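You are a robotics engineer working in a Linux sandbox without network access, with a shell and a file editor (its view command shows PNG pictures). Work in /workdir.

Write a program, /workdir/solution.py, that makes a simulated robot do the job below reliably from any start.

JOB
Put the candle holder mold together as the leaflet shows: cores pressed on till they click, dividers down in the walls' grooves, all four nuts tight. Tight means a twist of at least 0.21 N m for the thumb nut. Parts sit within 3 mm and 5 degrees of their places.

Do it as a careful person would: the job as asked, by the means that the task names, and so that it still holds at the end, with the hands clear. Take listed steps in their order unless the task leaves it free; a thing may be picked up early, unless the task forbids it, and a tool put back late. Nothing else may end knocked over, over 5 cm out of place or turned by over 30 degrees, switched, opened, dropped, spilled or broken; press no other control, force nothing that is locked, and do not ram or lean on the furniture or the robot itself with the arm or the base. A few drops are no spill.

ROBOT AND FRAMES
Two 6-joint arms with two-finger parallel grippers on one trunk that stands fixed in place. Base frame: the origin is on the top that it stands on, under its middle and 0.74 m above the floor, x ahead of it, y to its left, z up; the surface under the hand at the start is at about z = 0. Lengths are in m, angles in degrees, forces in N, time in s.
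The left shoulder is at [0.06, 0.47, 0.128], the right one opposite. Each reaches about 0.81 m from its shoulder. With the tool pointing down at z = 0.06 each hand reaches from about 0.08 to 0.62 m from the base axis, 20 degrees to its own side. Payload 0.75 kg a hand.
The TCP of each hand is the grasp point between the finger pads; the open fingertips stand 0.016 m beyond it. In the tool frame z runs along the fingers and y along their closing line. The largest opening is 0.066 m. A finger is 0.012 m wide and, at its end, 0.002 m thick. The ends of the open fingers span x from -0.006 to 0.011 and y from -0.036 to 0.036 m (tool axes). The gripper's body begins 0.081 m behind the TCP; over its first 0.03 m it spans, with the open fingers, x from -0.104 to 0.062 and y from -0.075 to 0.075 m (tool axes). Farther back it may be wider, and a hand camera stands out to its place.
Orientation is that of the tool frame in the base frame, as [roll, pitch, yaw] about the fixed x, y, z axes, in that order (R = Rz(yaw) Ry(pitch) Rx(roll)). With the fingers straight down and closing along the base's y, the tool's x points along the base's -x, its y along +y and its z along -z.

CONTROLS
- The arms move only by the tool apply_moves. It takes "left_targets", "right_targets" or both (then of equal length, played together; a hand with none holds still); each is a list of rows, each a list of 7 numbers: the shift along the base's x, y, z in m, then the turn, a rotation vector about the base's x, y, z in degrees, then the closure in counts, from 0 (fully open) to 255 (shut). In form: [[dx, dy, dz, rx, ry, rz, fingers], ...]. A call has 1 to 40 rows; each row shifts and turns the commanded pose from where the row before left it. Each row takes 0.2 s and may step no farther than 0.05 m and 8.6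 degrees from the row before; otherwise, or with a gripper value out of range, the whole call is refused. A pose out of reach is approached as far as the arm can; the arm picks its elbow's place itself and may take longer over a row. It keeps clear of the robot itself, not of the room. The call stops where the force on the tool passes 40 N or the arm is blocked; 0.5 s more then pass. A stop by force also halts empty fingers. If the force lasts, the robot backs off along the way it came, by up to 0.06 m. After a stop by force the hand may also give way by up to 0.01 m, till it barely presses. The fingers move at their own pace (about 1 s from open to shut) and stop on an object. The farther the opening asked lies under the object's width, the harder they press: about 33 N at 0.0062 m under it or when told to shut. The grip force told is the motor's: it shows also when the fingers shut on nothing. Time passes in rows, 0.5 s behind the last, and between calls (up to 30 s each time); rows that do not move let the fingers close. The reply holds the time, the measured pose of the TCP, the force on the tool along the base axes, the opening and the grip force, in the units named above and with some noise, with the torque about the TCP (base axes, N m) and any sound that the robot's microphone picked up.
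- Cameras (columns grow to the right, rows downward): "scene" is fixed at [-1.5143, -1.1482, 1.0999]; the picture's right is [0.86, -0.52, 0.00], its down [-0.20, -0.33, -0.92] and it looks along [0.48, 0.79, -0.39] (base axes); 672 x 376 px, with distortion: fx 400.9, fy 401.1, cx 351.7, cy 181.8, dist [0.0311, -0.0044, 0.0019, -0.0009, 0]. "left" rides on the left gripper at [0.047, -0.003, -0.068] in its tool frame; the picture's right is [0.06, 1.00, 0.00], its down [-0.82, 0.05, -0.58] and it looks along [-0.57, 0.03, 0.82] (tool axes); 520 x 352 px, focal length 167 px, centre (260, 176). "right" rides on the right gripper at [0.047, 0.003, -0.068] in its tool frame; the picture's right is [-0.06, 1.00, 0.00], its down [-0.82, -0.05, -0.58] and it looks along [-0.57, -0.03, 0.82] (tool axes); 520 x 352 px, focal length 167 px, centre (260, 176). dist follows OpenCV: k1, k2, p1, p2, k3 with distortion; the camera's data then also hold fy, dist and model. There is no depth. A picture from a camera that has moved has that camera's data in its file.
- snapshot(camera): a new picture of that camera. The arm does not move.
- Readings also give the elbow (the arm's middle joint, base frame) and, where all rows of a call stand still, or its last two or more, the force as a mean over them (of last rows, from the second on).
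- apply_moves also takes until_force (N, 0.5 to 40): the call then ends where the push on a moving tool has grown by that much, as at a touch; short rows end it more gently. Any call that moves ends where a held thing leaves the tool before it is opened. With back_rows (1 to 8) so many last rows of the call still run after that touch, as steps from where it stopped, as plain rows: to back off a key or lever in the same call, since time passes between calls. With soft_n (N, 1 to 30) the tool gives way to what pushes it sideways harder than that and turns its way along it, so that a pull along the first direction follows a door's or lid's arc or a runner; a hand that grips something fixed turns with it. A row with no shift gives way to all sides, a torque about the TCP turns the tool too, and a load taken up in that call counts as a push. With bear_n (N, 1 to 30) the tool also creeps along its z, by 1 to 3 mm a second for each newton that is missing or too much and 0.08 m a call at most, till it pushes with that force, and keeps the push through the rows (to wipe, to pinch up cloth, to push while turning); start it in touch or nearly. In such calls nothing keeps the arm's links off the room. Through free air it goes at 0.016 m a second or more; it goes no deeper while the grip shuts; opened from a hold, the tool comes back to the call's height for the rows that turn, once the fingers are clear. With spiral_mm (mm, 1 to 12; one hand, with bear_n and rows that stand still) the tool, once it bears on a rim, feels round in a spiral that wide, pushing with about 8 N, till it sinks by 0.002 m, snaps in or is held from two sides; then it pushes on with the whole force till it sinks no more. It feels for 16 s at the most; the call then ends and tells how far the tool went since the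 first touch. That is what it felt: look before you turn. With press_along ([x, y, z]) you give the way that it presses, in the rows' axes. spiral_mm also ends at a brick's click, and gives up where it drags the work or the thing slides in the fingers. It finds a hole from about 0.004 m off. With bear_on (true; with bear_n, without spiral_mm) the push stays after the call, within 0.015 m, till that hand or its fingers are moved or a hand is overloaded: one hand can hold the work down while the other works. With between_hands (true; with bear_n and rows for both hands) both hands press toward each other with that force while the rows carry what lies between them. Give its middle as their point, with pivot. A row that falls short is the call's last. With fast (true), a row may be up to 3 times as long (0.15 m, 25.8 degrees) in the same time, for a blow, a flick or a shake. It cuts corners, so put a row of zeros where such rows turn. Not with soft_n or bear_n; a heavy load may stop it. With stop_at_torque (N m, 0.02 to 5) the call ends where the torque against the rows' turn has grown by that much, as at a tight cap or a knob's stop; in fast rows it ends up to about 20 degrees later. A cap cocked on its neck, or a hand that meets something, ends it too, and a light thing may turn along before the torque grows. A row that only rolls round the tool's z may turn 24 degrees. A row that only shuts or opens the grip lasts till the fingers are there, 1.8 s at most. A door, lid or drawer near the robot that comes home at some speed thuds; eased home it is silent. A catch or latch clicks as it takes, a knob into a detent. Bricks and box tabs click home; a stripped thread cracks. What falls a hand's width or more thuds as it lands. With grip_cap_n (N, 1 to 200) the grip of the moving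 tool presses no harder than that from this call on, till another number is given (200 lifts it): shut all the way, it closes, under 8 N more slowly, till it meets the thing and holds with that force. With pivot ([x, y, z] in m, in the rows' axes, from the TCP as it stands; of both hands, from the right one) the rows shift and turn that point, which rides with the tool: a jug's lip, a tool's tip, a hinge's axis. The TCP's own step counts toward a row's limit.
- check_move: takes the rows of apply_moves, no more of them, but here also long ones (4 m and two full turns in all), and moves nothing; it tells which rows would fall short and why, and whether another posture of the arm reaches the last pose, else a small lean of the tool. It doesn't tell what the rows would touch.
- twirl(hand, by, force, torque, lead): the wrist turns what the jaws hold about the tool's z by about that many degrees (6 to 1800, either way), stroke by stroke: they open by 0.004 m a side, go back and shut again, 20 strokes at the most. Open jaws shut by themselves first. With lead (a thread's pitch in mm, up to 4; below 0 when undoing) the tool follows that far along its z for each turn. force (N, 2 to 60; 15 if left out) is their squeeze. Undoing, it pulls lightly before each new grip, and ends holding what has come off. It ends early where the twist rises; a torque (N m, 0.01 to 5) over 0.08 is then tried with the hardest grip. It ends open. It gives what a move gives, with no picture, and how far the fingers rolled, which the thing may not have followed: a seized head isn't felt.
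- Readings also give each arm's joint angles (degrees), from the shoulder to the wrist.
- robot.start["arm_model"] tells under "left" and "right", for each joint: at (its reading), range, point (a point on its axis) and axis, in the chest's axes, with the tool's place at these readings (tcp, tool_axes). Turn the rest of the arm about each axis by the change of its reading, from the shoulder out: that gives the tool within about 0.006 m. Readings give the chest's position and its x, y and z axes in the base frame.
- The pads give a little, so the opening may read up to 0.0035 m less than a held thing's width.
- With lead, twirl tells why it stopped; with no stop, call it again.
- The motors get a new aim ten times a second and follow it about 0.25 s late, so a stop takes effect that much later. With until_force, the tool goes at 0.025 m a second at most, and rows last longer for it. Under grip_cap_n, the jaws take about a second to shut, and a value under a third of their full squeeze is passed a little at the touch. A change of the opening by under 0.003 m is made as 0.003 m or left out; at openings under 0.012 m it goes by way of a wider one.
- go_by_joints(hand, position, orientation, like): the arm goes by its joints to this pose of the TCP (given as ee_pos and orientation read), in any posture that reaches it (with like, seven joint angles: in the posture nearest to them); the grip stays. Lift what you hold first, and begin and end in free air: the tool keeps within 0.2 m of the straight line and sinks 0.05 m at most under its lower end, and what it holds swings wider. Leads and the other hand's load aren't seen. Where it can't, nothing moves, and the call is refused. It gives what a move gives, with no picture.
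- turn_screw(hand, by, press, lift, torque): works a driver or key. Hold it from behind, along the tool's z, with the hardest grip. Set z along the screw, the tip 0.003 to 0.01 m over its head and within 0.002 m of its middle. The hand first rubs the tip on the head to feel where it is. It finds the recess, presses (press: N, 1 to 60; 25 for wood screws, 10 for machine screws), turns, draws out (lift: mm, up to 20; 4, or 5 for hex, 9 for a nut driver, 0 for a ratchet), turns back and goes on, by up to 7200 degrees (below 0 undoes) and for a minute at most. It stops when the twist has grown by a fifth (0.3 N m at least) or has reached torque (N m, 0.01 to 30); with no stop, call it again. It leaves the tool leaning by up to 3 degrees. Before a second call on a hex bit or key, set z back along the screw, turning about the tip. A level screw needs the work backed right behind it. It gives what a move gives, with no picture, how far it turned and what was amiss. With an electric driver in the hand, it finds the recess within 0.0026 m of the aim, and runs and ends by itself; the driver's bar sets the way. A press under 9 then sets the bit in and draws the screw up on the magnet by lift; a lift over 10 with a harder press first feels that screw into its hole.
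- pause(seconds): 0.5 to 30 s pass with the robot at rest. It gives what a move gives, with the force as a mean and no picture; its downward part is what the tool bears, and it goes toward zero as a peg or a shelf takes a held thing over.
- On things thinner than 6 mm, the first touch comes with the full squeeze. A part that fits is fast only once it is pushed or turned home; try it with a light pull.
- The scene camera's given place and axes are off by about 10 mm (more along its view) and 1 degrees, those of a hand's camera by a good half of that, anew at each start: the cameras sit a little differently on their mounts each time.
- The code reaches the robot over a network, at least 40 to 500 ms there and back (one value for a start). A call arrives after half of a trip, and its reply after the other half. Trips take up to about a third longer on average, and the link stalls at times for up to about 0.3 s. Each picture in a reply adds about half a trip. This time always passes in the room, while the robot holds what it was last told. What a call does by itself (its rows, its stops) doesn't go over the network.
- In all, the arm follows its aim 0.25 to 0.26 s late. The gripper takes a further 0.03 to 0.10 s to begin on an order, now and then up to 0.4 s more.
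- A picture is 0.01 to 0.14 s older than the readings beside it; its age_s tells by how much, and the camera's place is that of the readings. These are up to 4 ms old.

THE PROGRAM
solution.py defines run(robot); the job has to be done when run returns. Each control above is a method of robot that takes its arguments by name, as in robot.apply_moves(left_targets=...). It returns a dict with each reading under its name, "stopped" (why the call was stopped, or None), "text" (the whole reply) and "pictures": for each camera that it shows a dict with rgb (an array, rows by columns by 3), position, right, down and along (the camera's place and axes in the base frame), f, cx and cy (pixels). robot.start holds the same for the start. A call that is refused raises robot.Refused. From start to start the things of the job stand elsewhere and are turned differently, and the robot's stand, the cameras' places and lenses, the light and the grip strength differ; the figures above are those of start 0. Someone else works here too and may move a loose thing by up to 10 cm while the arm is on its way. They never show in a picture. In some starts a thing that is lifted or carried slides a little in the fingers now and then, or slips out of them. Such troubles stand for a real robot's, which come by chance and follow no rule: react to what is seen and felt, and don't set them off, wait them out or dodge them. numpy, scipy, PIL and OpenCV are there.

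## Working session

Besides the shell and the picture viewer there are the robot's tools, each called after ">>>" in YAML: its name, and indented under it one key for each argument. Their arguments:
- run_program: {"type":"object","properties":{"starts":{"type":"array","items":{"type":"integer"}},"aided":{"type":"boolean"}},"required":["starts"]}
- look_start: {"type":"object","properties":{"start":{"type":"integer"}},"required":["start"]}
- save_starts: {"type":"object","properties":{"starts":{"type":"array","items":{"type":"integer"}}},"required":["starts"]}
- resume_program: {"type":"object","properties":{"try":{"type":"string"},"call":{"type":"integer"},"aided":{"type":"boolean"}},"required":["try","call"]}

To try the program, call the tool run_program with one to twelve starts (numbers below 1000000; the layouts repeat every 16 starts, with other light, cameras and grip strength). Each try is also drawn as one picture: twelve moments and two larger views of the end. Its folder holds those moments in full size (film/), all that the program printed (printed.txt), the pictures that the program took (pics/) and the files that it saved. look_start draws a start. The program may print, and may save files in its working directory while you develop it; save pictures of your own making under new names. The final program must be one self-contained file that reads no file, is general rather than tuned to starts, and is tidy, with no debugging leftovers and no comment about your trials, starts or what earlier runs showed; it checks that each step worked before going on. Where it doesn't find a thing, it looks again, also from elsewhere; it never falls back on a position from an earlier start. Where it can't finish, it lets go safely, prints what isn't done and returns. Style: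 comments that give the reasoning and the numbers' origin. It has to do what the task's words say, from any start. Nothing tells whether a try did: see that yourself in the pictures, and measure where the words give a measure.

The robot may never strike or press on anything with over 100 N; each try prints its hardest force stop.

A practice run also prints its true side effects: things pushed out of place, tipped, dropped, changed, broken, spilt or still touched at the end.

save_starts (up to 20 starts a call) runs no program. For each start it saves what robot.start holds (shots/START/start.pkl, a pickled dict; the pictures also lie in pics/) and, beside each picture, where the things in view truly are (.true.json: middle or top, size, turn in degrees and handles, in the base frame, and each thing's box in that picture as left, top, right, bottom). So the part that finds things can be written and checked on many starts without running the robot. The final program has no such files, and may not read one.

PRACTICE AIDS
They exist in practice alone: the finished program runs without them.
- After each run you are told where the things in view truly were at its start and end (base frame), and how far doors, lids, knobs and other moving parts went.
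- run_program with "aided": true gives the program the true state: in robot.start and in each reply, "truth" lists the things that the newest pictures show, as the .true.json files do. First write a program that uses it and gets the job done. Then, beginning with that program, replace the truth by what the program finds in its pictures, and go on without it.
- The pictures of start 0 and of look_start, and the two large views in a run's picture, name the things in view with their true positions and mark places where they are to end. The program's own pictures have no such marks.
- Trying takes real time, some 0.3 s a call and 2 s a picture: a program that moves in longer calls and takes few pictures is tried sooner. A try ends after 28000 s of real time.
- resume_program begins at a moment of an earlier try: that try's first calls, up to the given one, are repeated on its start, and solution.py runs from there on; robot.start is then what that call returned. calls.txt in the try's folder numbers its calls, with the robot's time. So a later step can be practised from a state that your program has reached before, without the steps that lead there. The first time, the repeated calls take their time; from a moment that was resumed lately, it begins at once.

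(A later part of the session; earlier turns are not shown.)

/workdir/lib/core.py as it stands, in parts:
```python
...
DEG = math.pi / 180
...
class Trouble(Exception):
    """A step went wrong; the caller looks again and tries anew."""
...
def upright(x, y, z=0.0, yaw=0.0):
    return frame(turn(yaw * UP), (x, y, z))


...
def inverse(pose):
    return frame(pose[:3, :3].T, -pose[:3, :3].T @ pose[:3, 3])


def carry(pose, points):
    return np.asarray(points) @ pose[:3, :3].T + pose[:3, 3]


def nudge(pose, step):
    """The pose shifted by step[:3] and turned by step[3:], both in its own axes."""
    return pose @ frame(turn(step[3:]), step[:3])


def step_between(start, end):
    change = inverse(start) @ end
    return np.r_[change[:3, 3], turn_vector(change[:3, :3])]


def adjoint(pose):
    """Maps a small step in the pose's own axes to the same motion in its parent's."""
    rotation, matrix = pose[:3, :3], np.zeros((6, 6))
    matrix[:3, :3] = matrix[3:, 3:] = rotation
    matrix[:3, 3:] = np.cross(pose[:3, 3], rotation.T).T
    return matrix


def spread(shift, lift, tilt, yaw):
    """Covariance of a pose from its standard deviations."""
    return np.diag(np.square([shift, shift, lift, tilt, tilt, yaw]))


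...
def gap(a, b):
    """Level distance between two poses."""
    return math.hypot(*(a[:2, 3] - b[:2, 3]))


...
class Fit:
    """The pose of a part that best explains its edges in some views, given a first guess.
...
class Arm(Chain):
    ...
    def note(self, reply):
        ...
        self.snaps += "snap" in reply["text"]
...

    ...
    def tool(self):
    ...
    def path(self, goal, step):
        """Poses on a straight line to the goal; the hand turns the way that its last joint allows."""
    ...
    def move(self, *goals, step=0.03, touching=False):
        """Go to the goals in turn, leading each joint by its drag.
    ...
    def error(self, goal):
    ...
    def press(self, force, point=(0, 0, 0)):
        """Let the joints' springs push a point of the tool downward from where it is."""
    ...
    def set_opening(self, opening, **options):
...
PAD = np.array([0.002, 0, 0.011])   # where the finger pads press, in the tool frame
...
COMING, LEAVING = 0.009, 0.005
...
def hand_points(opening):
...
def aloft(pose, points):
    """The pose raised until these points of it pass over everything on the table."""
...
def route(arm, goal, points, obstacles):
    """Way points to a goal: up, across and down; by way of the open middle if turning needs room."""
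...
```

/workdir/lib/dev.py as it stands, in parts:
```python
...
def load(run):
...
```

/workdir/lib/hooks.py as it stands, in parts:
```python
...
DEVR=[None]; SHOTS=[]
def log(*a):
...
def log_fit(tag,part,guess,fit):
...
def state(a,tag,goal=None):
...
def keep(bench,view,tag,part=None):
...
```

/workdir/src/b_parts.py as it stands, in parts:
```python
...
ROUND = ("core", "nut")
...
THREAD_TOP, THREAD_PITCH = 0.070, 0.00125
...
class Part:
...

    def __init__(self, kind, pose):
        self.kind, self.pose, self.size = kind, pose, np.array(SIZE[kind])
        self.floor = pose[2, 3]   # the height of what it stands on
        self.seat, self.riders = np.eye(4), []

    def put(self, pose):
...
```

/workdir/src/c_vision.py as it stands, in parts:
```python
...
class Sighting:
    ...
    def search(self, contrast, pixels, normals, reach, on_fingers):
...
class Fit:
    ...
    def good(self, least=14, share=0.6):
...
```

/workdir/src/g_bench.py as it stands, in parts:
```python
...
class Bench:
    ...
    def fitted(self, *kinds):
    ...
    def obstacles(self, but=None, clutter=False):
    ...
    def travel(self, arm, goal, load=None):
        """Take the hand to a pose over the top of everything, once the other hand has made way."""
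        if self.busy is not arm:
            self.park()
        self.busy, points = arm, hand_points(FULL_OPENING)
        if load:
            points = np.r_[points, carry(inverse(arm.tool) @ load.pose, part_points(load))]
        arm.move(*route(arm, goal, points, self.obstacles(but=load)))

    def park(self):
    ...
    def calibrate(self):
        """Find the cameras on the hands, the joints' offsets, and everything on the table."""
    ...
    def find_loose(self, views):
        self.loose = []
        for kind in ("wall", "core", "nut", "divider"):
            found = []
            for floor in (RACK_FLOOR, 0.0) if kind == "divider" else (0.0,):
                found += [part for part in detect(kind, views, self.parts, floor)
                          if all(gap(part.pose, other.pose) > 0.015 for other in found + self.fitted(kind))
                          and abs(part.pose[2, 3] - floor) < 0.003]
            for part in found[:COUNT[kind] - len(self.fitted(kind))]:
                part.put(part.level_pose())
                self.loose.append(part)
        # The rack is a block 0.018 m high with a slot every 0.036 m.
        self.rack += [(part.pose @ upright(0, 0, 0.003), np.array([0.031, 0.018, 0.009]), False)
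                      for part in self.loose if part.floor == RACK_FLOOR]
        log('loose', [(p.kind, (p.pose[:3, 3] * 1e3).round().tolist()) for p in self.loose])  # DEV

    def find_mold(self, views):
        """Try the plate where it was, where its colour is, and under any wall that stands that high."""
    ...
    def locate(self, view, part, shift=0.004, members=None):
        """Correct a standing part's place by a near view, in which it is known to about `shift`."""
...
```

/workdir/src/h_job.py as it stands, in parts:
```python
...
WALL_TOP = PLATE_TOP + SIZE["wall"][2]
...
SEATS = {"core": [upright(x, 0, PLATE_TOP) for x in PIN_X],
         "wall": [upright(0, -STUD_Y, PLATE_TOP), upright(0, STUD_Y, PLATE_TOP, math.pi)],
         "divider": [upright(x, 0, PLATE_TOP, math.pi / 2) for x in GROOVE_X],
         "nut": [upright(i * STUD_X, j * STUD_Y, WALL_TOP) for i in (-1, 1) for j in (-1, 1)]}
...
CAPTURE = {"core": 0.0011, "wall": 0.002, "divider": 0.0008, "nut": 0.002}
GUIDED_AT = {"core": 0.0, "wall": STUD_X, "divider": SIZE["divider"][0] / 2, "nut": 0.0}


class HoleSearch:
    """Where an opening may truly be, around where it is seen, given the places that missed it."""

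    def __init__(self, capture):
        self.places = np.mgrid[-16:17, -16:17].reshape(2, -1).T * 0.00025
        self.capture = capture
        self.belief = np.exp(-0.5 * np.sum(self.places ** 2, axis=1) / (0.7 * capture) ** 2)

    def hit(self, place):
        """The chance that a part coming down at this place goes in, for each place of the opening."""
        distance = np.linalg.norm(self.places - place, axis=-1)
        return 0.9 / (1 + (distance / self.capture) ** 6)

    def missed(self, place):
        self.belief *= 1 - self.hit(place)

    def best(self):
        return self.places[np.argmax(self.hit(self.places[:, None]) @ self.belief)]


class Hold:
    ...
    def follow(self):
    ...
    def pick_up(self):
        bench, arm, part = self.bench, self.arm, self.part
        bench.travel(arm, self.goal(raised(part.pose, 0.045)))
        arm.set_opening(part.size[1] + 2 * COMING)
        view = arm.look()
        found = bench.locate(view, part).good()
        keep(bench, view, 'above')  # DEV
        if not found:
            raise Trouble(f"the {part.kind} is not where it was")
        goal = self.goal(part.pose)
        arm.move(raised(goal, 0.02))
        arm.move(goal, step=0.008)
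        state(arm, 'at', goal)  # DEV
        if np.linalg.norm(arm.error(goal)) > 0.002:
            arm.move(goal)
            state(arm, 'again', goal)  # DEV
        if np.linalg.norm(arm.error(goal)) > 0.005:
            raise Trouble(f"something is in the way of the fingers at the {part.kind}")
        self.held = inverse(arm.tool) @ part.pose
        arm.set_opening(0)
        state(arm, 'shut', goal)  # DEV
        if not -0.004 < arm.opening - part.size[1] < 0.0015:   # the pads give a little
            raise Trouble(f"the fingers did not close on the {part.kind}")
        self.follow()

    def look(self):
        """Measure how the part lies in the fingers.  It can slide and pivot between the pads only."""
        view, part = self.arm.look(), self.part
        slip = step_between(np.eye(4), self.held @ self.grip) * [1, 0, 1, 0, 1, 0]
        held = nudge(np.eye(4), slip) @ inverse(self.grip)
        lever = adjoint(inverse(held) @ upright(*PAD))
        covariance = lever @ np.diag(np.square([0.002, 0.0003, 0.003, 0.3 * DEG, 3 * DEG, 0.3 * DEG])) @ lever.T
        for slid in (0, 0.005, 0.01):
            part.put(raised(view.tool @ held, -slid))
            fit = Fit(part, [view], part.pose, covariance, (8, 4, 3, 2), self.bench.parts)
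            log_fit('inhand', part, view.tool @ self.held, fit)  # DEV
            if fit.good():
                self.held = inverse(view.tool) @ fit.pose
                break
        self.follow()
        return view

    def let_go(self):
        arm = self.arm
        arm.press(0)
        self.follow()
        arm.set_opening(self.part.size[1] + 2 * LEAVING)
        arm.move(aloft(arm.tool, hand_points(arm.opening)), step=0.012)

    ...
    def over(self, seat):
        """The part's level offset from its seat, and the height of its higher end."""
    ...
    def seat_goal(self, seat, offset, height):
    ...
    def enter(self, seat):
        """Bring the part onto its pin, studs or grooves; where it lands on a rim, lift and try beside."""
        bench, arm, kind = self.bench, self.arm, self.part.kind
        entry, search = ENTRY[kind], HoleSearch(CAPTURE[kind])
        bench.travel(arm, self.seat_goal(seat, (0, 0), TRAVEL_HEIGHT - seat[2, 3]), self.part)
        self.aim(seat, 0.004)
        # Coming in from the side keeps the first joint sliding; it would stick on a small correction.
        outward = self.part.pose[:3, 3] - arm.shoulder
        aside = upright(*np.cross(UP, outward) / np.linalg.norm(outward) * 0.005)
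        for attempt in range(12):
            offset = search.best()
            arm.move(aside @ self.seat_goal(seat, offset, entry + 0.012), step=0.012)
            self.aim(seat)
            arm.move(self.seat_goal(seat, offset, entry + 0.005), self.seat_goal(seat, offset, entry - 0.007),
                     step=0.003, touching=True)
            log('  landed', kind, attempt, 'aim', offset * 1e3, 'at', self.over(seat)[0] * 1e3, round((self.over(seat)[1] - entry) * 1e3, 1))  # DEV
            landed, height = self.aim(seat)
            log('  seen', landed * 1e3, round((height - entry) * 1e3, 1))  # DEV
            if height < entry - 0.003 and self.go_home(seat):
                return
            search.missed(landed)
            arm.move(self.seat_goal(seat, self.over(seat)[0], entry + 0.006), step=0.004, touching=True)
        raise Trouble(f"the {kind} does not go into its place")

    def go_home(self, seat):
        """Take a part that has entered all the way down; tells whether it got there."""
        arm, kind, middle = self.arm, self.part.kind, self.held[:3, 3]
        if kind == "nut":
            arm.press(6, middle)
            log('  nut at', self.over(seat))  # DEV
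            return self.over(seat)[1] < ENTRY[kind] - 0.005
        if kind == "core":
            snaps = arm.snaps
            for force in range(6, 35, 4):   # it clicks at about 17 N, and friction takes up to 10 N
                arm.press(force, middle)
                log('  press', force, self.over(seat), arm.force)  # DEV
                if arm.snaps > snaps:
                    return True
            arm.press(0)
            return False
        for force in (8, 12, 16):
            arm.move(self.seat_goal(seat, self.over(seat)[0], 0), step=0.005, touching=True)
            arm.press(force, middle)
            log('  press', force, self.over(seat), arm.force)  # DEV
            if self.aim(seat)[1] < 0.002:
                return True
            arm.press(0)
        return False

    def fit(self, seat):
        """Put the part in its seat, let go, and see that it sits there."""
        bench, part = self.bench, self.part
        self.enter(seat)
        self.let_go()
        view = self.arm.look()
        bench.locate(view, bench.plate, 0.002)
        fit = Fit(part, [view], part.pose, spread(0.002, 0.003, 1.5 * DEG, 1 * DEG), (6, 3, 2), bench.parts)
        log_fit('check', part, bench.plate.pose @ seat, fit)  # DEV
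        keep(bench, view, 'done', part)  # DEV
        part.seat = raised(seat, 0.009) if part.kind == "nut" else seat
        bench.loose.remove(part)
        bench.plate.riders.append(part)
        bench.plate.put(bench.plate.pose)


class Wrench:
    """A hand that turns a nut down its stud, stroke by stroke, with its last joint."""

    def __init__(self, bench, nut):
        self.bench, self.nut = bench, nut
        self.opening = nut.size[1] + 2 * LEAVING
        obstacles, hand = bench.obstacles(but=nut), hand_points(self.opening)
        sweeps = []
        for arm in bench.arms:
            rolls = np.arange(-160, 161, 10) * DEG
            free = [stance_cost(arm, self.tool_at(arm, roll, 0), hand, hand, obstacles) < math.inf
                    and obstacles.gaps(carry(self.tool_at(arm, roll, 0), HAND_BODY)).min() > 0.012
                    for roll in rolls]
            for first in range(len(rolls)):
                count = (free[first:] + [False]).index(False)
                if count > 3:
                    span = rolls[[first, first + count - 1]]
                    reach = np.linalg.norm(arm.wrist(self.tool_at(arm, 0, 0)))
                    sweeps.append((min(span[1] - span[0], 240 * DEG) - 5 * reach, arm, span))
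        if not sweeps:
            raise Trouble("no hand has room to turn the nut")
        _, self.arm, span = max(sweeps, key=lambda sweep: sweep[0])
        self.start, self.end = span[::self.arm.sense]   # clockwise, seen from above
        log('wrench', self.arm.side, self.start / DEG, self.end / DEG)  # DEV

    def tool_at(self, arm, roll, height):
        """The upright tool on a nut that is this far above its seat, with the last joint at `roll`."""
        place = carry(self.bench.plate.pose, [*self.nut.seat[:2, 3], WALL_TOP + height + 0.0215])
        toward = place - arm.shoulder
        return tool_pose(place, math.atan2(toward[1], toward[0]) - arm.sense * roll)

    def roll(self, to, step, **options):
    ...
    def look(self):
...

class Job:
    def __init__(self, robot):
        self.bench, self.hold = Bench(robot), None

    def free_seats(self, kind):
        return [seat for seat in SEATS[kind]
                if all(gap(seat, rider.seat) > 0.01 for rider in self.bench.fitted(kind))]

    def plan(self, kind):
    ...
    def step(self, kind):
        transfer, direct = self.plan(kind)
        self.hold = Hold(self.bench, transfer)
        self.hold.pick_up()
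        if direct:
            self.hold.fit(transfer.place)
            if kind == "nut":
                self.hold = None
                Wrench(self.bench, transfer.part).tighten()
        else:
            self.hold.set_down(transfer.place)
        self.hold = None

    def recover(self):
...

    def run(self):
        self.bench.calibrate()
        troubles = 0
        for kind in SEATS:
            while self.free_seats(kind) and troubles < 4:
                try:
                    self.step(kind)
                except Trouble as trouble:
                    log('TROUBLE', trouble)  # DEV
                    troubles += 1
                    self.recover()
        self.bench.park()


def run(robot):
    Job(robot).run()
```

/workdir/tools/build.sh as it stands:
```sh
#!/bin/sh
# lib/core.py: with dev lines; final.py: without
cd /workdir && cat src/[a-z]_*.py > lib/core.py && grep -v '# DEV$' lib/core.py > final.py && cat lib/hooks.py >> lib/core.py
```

View /workdir/tmp/a.png

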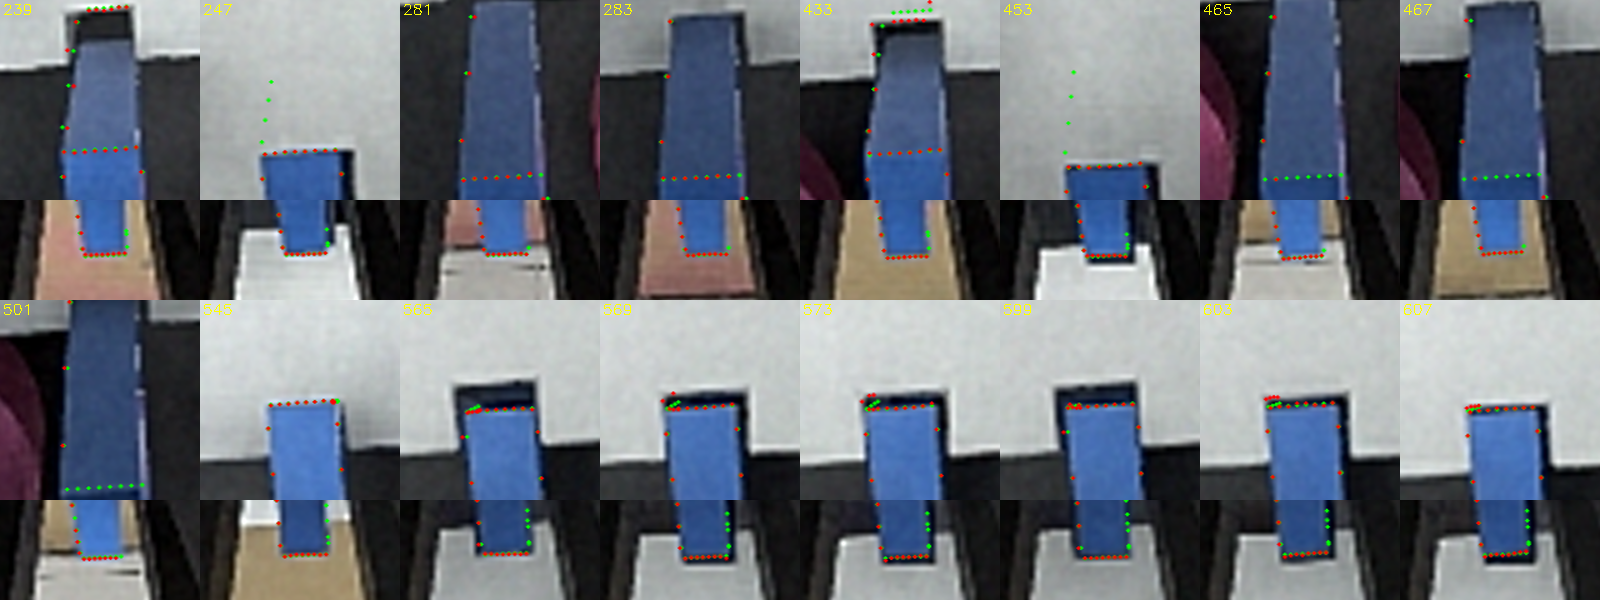

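```bash
cd /workdir && for r in 0 5 8 12; do grep -E "plan |landed .* 0 aim" runs/016_start$r/log.txt | sed -E 's/ +/ /g' | awk '/plan/{p=$3" "$4; l=$NF} /landed/{sub(/.*at /,""); printf "%s lean %s: %s | ", p,l,$0}'; echo; done; grep "final" runs/016_start8/log.txt | awk '{print $3,$4,$8}' | tr -d '],' | tr '\n' ';' | cut -c1-900; python - <<'E'
import sys; sys.path.insert(0,'lib')
import dev,numpy as np, core as c
L=dev.load('runs/016_start5')
for i in (345,346,348,351,352,353,372,374,376,379,381):
    n,k,r=L[i]
    if n!='apply_moves': print(i,n); continue
    rows=np.array(k['right_targets']); print(i,len(rows),rows[:,:3].sum(0)*1e3,np.array(r['right_ee_pos'])*1e3,r['right_joint angles'],r['right_force'])
print(np.array(L[348][1]['right_targets'])[:,:6]*[1e3,1e3,1e3,1,1,1])
E
```

```text
core right lean 0: [0.46 0.25] -6.4 | core right lean 0: [-0.12 -2.2 ] -0.2 | core right lean -10: [-0.67 3.35] -0.3 | wall left lean 0: [-0.5 0.16] -6.7 | 
core left lean -10: [0.82 0.39] -3.4 | core left lean -10: [-2.17 -1.79] 0.3 | core left lean -25: [-0.59 -0.2 ] -5.6 | wall left lean 0: [-1.03 -0.32] -7.1 | wall left lean -10: [-0.75 -0.79] -4.8 | divider right lean 0: [-0.13 -0.9 ] -6.2 | divider right lean 0: [-0.98 2.55] 0.1 | divider right lean 0: [-0.54 3.53] 3.0 | divider right lean -10: [ 0.31 -0.33] -5.1 | 
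core right lean 0: [ 0.75 -0.46] -6.5 | core left lean 0: [-0.19 -0.23] -7.2 | core right lean -10: [0.44 0.1 ] -5.9 | wall left lean 0: [-0.02 0.41] -7.0 | wall left lean 0: [0.99 0.99] -3.8 | divider right lean 0: [-0.89 0.8 ] -6.6 | divider right lean 0: [-0.68 1.99] 1.2 | divider left lean 0: [-0.85 -0.48] -6.9 | divider left lean 0: [-0.26 0.18] -7.1 | nut right lean 0: [0.71 0.3 ] -4.1 | nut right lean 0: [ 0.99 -0.33] -3.5 | nut right lean -32: [0.34 0.77] -8.7 | nut left lean 0: [-0.43 0.28] -4.0 | 
core right lean 0: [0.67 0.21] -6.8 | core left lean 0: [-0.5 -0.58] -6.5 | core right lean -18: [-0.26 -0.06] -1.9 | wall left lean 0: [ 0.84 -0.04] -6.4 | wall left lean 0: [-0.22 0.39] -5.7 | divider right lean 0: [-2.16 1.61] -1.3 | divider right lean 0: [0.9 3.56] 1.3 | divider right lean -18: [ 0.33 -0.34] -6.3 | divider left lean 0: [ 0.42 -0.2 ] -6.4 | 
-158.6 -158.0 0.19;-156.9 -156.0 0.21;-155.0 -154.0 0.31;-152.8 -152.0 0.25;-150.6 -150.0 0.32;-149.0 -148.0 0.33;-147.1 -146.0 0.38;-145.1 -144.0 0.46;-159.3 -158.0 0.23;-157.4 -156.0 0.25;-155.7 -154.0 0.28;-153.8 -152.0 0.28;-151.6 -150.0 0.19;-149.4 -148.0 0.18;-147.5 -146.0 0.18;-145.5 -144.0 0.25;-143.6 -142.0 0.27;-141.7 -140.0 0.29;-140.0 -138.0 0.31;-137.6 -136.0 0.34;-135.9 -134.0 0.38;-134.0 -132.0 0.41;160.2 158.0 0.22;158.0 156.0 0.23;156.1 154.0 0.26;154.3 152.0 0.21;152.4 150.0 0.22;150.1 148.0 0.17;147.9 146.0 0.16;145.7 144.0 0.13;144.1 142.0 0.29;142.2 140.0 0.32;140.2 138.0 0.37;138.5 136.0 0.4;136.5 134.0 0.44;159.5 158.0 0.03;158.0 156.0 0.05;156.0 154.0 0.04;153.6 152.0 0.05;151.7 150.0 0.04;149.4 148.0 0.02;147.5 146.0 0.05;145.6 144.0 0.08;143.6 142.0 0.01;141.7 140.0 0.06;139.9 138.0 0.04;137.1 136.0 0.02;135.5 134.0 0.06;133.6 132.0 0.05;
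345 snapshot
346 7 [ -3.64   3.7  -31.97] [ 327.  -112.3  109.4] [53.2, 18.9, 0.0, 87.3, 0.2, 72.5, 59.9] [0.7, -0.5, 0.5]
348 14 [  6.31  -2.29 -20.32] [ 331.6 -113.1   96.8] [51.4, 20.4, 0.0, 87.4, 3.1, 71.5, 57.1] [-1.5, -0.9, 4.5]
351 4 [-8.97 -0.25  5.68] [ 326.8 -112.4  111. ] [50.0, 22.6, 0.0, 81.6, 7.5, 80.4, 54.6] [-1.1, -0.6, -0.8]
352 snapshot
353 13 [  4.46  -2.51 -16.68] [ 331.3 -115.6   95.2] [48.9, 23.6, 0.0, 83.2, 8.5, 78.2, 53.4] [-0.1, -0.1, -0.3]
372 26 [ 20.54 205.6  100.9 ] [330.5 -48.3 142.5] [56.1, 30.5, 0.0, 62.3, 3.0, 87.9, 62.0] [-0.3, -0.1, 0.0]
374 7 [ -2.8    3.28 -32.83] [327.6 -45.8 109.2] [57.0, 30.5, 0.0, 68.7, 1.9, 80.3, 63.1] [-0.6, -1.9, -1.4]
376 13 [  6.3   -1.65 -19.95] [332.2 -45.   98.5] [56.1, 31.4, 0.0, 69.3, 3.3, 78.6, 61.7] [0.3, -0.1, 8.2]
379 4 [-5.63 -1.25  5.73] [326.5 -43.8 106. ] [56.1, 32.7, 0.0, 65.6, 4.7, 83.6, 61.4] [-1.0, -0.8, -0.9]
381 12 [  4.29  -2.87 -16.92] [330.5 -47.9  92.5] [55.6, 32.3, 0.0, 68.8, 4.6, 80.1, 60.7] [-0.2, 0.0, 0.0]
[[ 2.59  0.22 -4.99 -0.24  0.67  0.07]
 [ 1.74 -0.39 -1.35  0.21  0.64  0.05]
 [ 1.46 -0.76 -1.85  0.13  0.7   0.05]
 [ 1.47 -0.76 -1.85  0.13  0.7   0.05]
 [ 0.73 -0.38 -0.92  0.07  0.35  0.02]
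 [-1.16 -1.45 -3.87 -0.26  0.21 -0.02]
 [-1.13 -1.39 -4.3  -0.3   0.23 -0.03]
 [ 0.03  0.04 -2.4  -0.01 -0.01 -0.03]
 [ 0.03  0.04 -2.4  -0.01 -0.01 -0.03]
 [ 0.03  0.04 -2.4  -0.01 -0.01 -0.03]
 [ 0.01  0.02 -1.2  -0.   -0.   -0.01]
 [ 0.    0.    0.    0.    0.    0.  ]
 [ 0.    0.    0.    0.    0.    0.  ]
 [ 0.51  2.47  7.22  0.7  -0.68 -0.09]]
```

```bash
cd /workdir && python - <<'E'
p='src/h_job.py'; s=open(p).read()
def sub(a,b,new):
    global s
    i=s.index(a); j=s.index(b,i); s=s[:i]+new+s[j:]
sub('    def look(self):\n        """Measure how the part lies','    def let_go','''    def look(self):
        """Measure how the part lies in the fingers.  It can slide and pivot between the pads only."""
        view, part = self.arm.look(), self.part
        slip = step_between(np.eye(4), self.held @ self.grip) * [1, 0, 1, 0, 1, 0]
        held = nudge(np.eye(4), slip) @ inverse(self.grip)
        # Its weight and the work push it up or down; only a round part is apt to shift sideways.
        down, sideways = view.tool[2, :3] * [-1, 0, -1], 0.002 if part.kind in ROUND else 0.0007
        covariance = np.diag(np.square([sideways, 0.0003, sideways, 0.3 * DEG, 3 * DEG, 0.3 * DEG]))
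        covariance[:3, :3] += 0.003 ** 2 * np.outer(down, down)
        lever = adjoint(inverse(held) @ upright(*PAD))
        for slid in (0, 0.005, 0.01):
            part.put(view.tool @ upright(*slid * down) @ held)
            fit = Fit(part, [view], part.pose, lever @ covariance @ lever.T, (8, 4, 3, 2), self.bench.parts)
            log_fit('inhand', part, view.tool @ self.held, fit)  # DEV
            if fit.good():
                self.held = inverse(view.tool) @ fit.pose
                break
        self.follow()
        return view

''')
sub('        for attempt in range(12):','    def go_home','''        errors = [np.zeros(2)]
        for attempt in range(16):
            # Part of each miss is the arm's own habit, part is skidding on the rim.
            offset = search.best()
            aim = offset - 0.6 * np.mean(errors, axis=0)
            arm.move(aside @ self.seat_goal(seat, aim, entry + 0.014), step=0.012)
            self.aim(seat)
            arm.move(self.seat_goal(seat, aim, entry + 0.007), self.seat_goal(seat, aim, entry - 0.007),
                     step=0.003, touching=True)
            log('  landed', kind, attempt, 'aim', aim * 1e3, 'at', self.over(seat)[0] * 1e3, round((self.over(seat)[1] - entry) * 1e3, 1))  # DEV
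            landed, height = self.aim(seat)
            log('  seen', landed * 1e3, round((height - entry) * 1e3, 1))  # DEV
            if height < entry - 0.003 and self.go_home(seat):
                return
            search.missed(offset)
            errors.append(np.clip(landed - aim, -0.003, 0.003))
            arm.move(self.seat_goal(seat, self.over(seat)[0], entry + 0.006), step=0.004, touching=True)
        raise Trouble(f"the {kind} does not go into its place")

''')
sub('        for force in (8, 12, 16):','    def fit(self','''        # Walls and dividers slide freely once both ends are in: go on for as long as they follow.
        height = self.over(seat)[1]
        while height > 0.005:
            below = max(height - 0.02, -0.001)
            arm.move(self.seat_goal(seat, self.over(seat)[0], below), step=0.004, touching=True)
            before, height = height, self.aim(seat)[1]
            log('  sunk', round(height * 1e3, 1), self.over(seat)[0] * 1e3, arm.force)  # DEV
            if height > max(before - 0.004, 0.005):
                return False
        arm.press(8, middle)
        return True

''')
s=s.replace("        return 0.9 / (1 + (distance / self.capture) ** 6)","        return 0.6 / (1 + (distance / self.capture) ** 4)")
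s=s.replace("""        arm.set_opening(0)
        state(arm, 'shut'""","""        arm.set_opening(0, grip_cap_n=FULL_GRIP)
        state(arm, 'shut'""")
sub('class Wrench:','    def __init__','''class Wrench:
    """A hand that turns a nut down its stud, stroke by stroke, with its last joint."""

''')
s=s.replace("self.opening = nut.size[1] + 2 * LEAVING","self.opening = nut.size[1] + 2 * COMING")
s=s.replace("WALL_TOP + height + 0.0215])","WALL_TOP + height + 0.019])")
sub('    def look(self):\n        bench, nut = self.bench, self.nut','class Job','''    def look(self, shift):
        """Measure the mold, and how far above its seat the nut still is."""
        bench, nut = self.bench, self.nut
        view = self.arm.look()
        bench.locate(view, bench.plate, shift)
        fit = Fit(nut, [view], nut.pose, spread(0.001, 0.002, 0.3 * DEG, 0.1 * DEG), (5, 3, 2), bench.parts)
        log_fit('nut', nut, bench.plate.pose @ upright(*nut.seat[:2, 3], WALL_TOP), fit)  # DEV
        keep(bench, view, 'nut', nut)  # DEV
        if not fit.good(share=0.5):
            raise Trouble("the nut is not where its stud was")
        nut.seat[2, 3] = (inverse(bench.plate.pose) @ fit.pose)[2, 3]
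        bench.plate.put(bench.plate.pose)
        return nut.seat[2, 3] - WALL_TOP

    def grip(self, height, force):
        """Shut on the nut at the start of a stroke; tells whether the pads lie on its full width."""
        goal = self.tool_at(self.arm, self.start, np.clip(height - 0.001, 0, 0.009))
        if np.linalg.norm(self.arm.error(goal)) > 0.0012:
            self.arm.move(goal, step=0.008)
        self.arm.set_opening(0, grip_cap_n=force)
        state(self.arm, 'gripped', goal)  # DEV
        return self.holds()

    def holds(self):
        off_axis = gap(self.arm.tool, self.nut.pose)
        return abs(self.arm.opening - self.nut.size[1]) < 0.0025 and off_axis < 0.0035

    def twist(self):
        """The torque against the hand's turning, as a mean over a short rest."""
        self.arm.note(self.arm.robot.pause(seconds=0.5))
        log('    twist', round((self.arm.joints[5] + self.arm.offsets[5]) / DEG, 1), self.arm.reply[self.arm.side + '_ft_torque'], self.arm.opening)  # DEV
        return self.arm.reply[self.arm.side + "_ft_torque"][2]

    def pull_tight(self):
        """Turn slowly until the nut meets the wall, then by small steps up to the full twist."""
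        arm, step = self.arm, 2 * DEG * self.arm.sense

        def room():
            return (self.end - arm.rest[5] - arm.offsets[5]) / step

        while room() > 1 and self.holds():
            self.roll(self.end, 4 * DEG, stop_at_torque=0.1)
            for _ in range(15):
                if self.twist() >= TIGHT and self.holds():
                    return True
                if room() < 1 or not self.holds():
                    break
                self.roll(arm.rest[5] + arm.offsets[5] + step, DEG)
        return False

    def tighten(self):
        bench, arm, nut = self.bench, self.arm, self.nut
        around, near_seat = False, False
        for _ in range(24):
            if not around:
                bench.travel(arm, self.tool_at(arm, self.start, 0.03))
                arm.set_opening(self.opening)
            height = self.look(0.002 if around else 0.004)
            # Quick strokes take a light grip, which slips before it could harm the thread.
            near_seat = near_seat or height < 1.6 * THREAD_PITCH
            if self.grip(height, FULL_GRIP if near_seat else 10):
                arm.press(2 if near_seat else 4)
                if near_seat:
                    nut.tight = self.pull_tight() and height < 0.003
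                else:
                    self.roll(self.end, 15 * DEG, stop_at_torque=0.12)
                    near_seat = bool(arm.reply["stopped"]) and height < 0.004
            around = self.holds() and not arm.reply["stopped"] and not nut.tight
            state(arm, f'turned {around} {near_seat} {nut.tight} {arm.reply[arm.side + "_ft_torque"]}')  # DEV
            arm.press(0)
            arm.set_opening(self.opening)
            if around:
                self.roll(self.start, 22 * DEG)
            else:
                arm.move(aloft(arm.tool, hand_points(arm.opening)), step=0.012)
            if nut.tight:
                return
        raise Trouble("the nut does not run down its thread")


''')
s=s.replace('''class HoleSearch:''','''FULL_GRIP = 200   # N; this lifts the cap
# The twist to be read at a tight nut: the 0.21 N m asked, the wrist's friction and a reserve.
TIGHT = 0.37


class HoleSearch:''').replace('''"nut": 0.0}


FULL''','''"nut": 0.0}
FULL''')
s=s.replace('''            self.hold.fit(transfer.place)
            if kind == "nut":
                self.hold = None
                Wrench(self.bench, transfer.part).tighten()
''','''            self.hold.fit(transfer.place)
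''')
sub('    def run(self):','def run(robot)','''    def to_do(self):
        return [kind for kind in SEATS if self.free_seats(kind)]

    def run(self):
        self.bench.calibrate()
        troubles = 0
        while troubles < 3:
            slack = [nut for nut in self.bench.fitted("nut") if not nut.tight]
            try:
                if slack:
                    Wrench(self.bench, slack[0]).tighten()
                elif self.to_do():
                    self.step(self.to_do()[0])
                else:
                    break
            except Trouble as trouble:
                log('TROUBLE', trouble)  # DEV
                troubles += 1
                self.recover()
        self.bench.park()


''')
open(p,'w').write(s)
p='src/b_parts.py'; s=open(p).read()
s=s.replace("self.seat, self.riders = np.eye(4), []","self.seat, self.riders, self.tight = np.eye(4), [], False")
open(p,'w').write(s)
p='src/g_bench.py'; s=open(p).read()
s=s.replace("arm.move(*route(arm, goal, points, self.obstacles(but=load)))","arm.move(*route(arm, goal, points, self.obstacles(but=load)), step=0.016 if load else 0.03)")
s=s.replace("""for p in self.loose])  # DEV
""","""for p in self.loose])  # DEV
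        log_truth(self)  # DEV
""")
open(p,'w').write(s)
E
cat >> lib/hooks.py <<'E'
def log_truth(bench):
    import dev
    R=DEVR[0]
    if not R or not R.truth: return
    for t in R.truth:
        k=dev.KIND.get(t['name'])
        if k and k!='plate' and not any(p.kind==k and np.linalg.norm(carry(p.pose,(0,0,p.size[2]/2))-t['centre'])<.016 for p in bench.parts): log('UNSEEN',k,t['centre'],'tilt',t['tilt'],'yaw',t['yaw'])
E
cat > tools/sum.sh <<'E'
#!/bin/sh
# short summary of a run's log
for r in "$@"; do printf "== $r: "; grep -E "plan |TROUBLE|landed|UNSEEN|Trace|Error|turned|heard" $r/log.txt | grep -v "heard: snap" | sed -E 's/ +/ /g' | awk '/landed/{n++; next} /turned/{m++; if($5=="True") {printf "x%d s%d ",n,m; n=0; m=0}; next} {if(n) printf "x%d ",n; if(m) printf "s%d ",m; n=0; m=0} /plan /{printf "%s%s%s:", substr($3,1,1),toupper(substr($4,1,1)),($5=="direct"?"":"("$5")"); next} {printf "\n   %s ",substr($0,1,120)} END{print " x" n, "s" m}'; done
E
sh tools/build.sh; python -c "
import sys; sys.path.insert(0,'lib'); import core"; sh tools/sum.sh runs/016_start12
```

```text
== runs/016_start12: cR:x1 cL:x1 cR:x2 wL:
   [129] TROUBLE the left arm stopped: stopped in row 6 (left hand): the held thing left the tool; the commanded pose is no wL:x1 wL:x1 dR:x2 dR:x2 dR:x1 dR(relay):dL:x12 
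   [412] TROUBLE the divider does not go into its place 
   [438] TROUBLE no loose divider is in sight 
   [462] TROUBLE no loose divider is in sight  x0 s0
```

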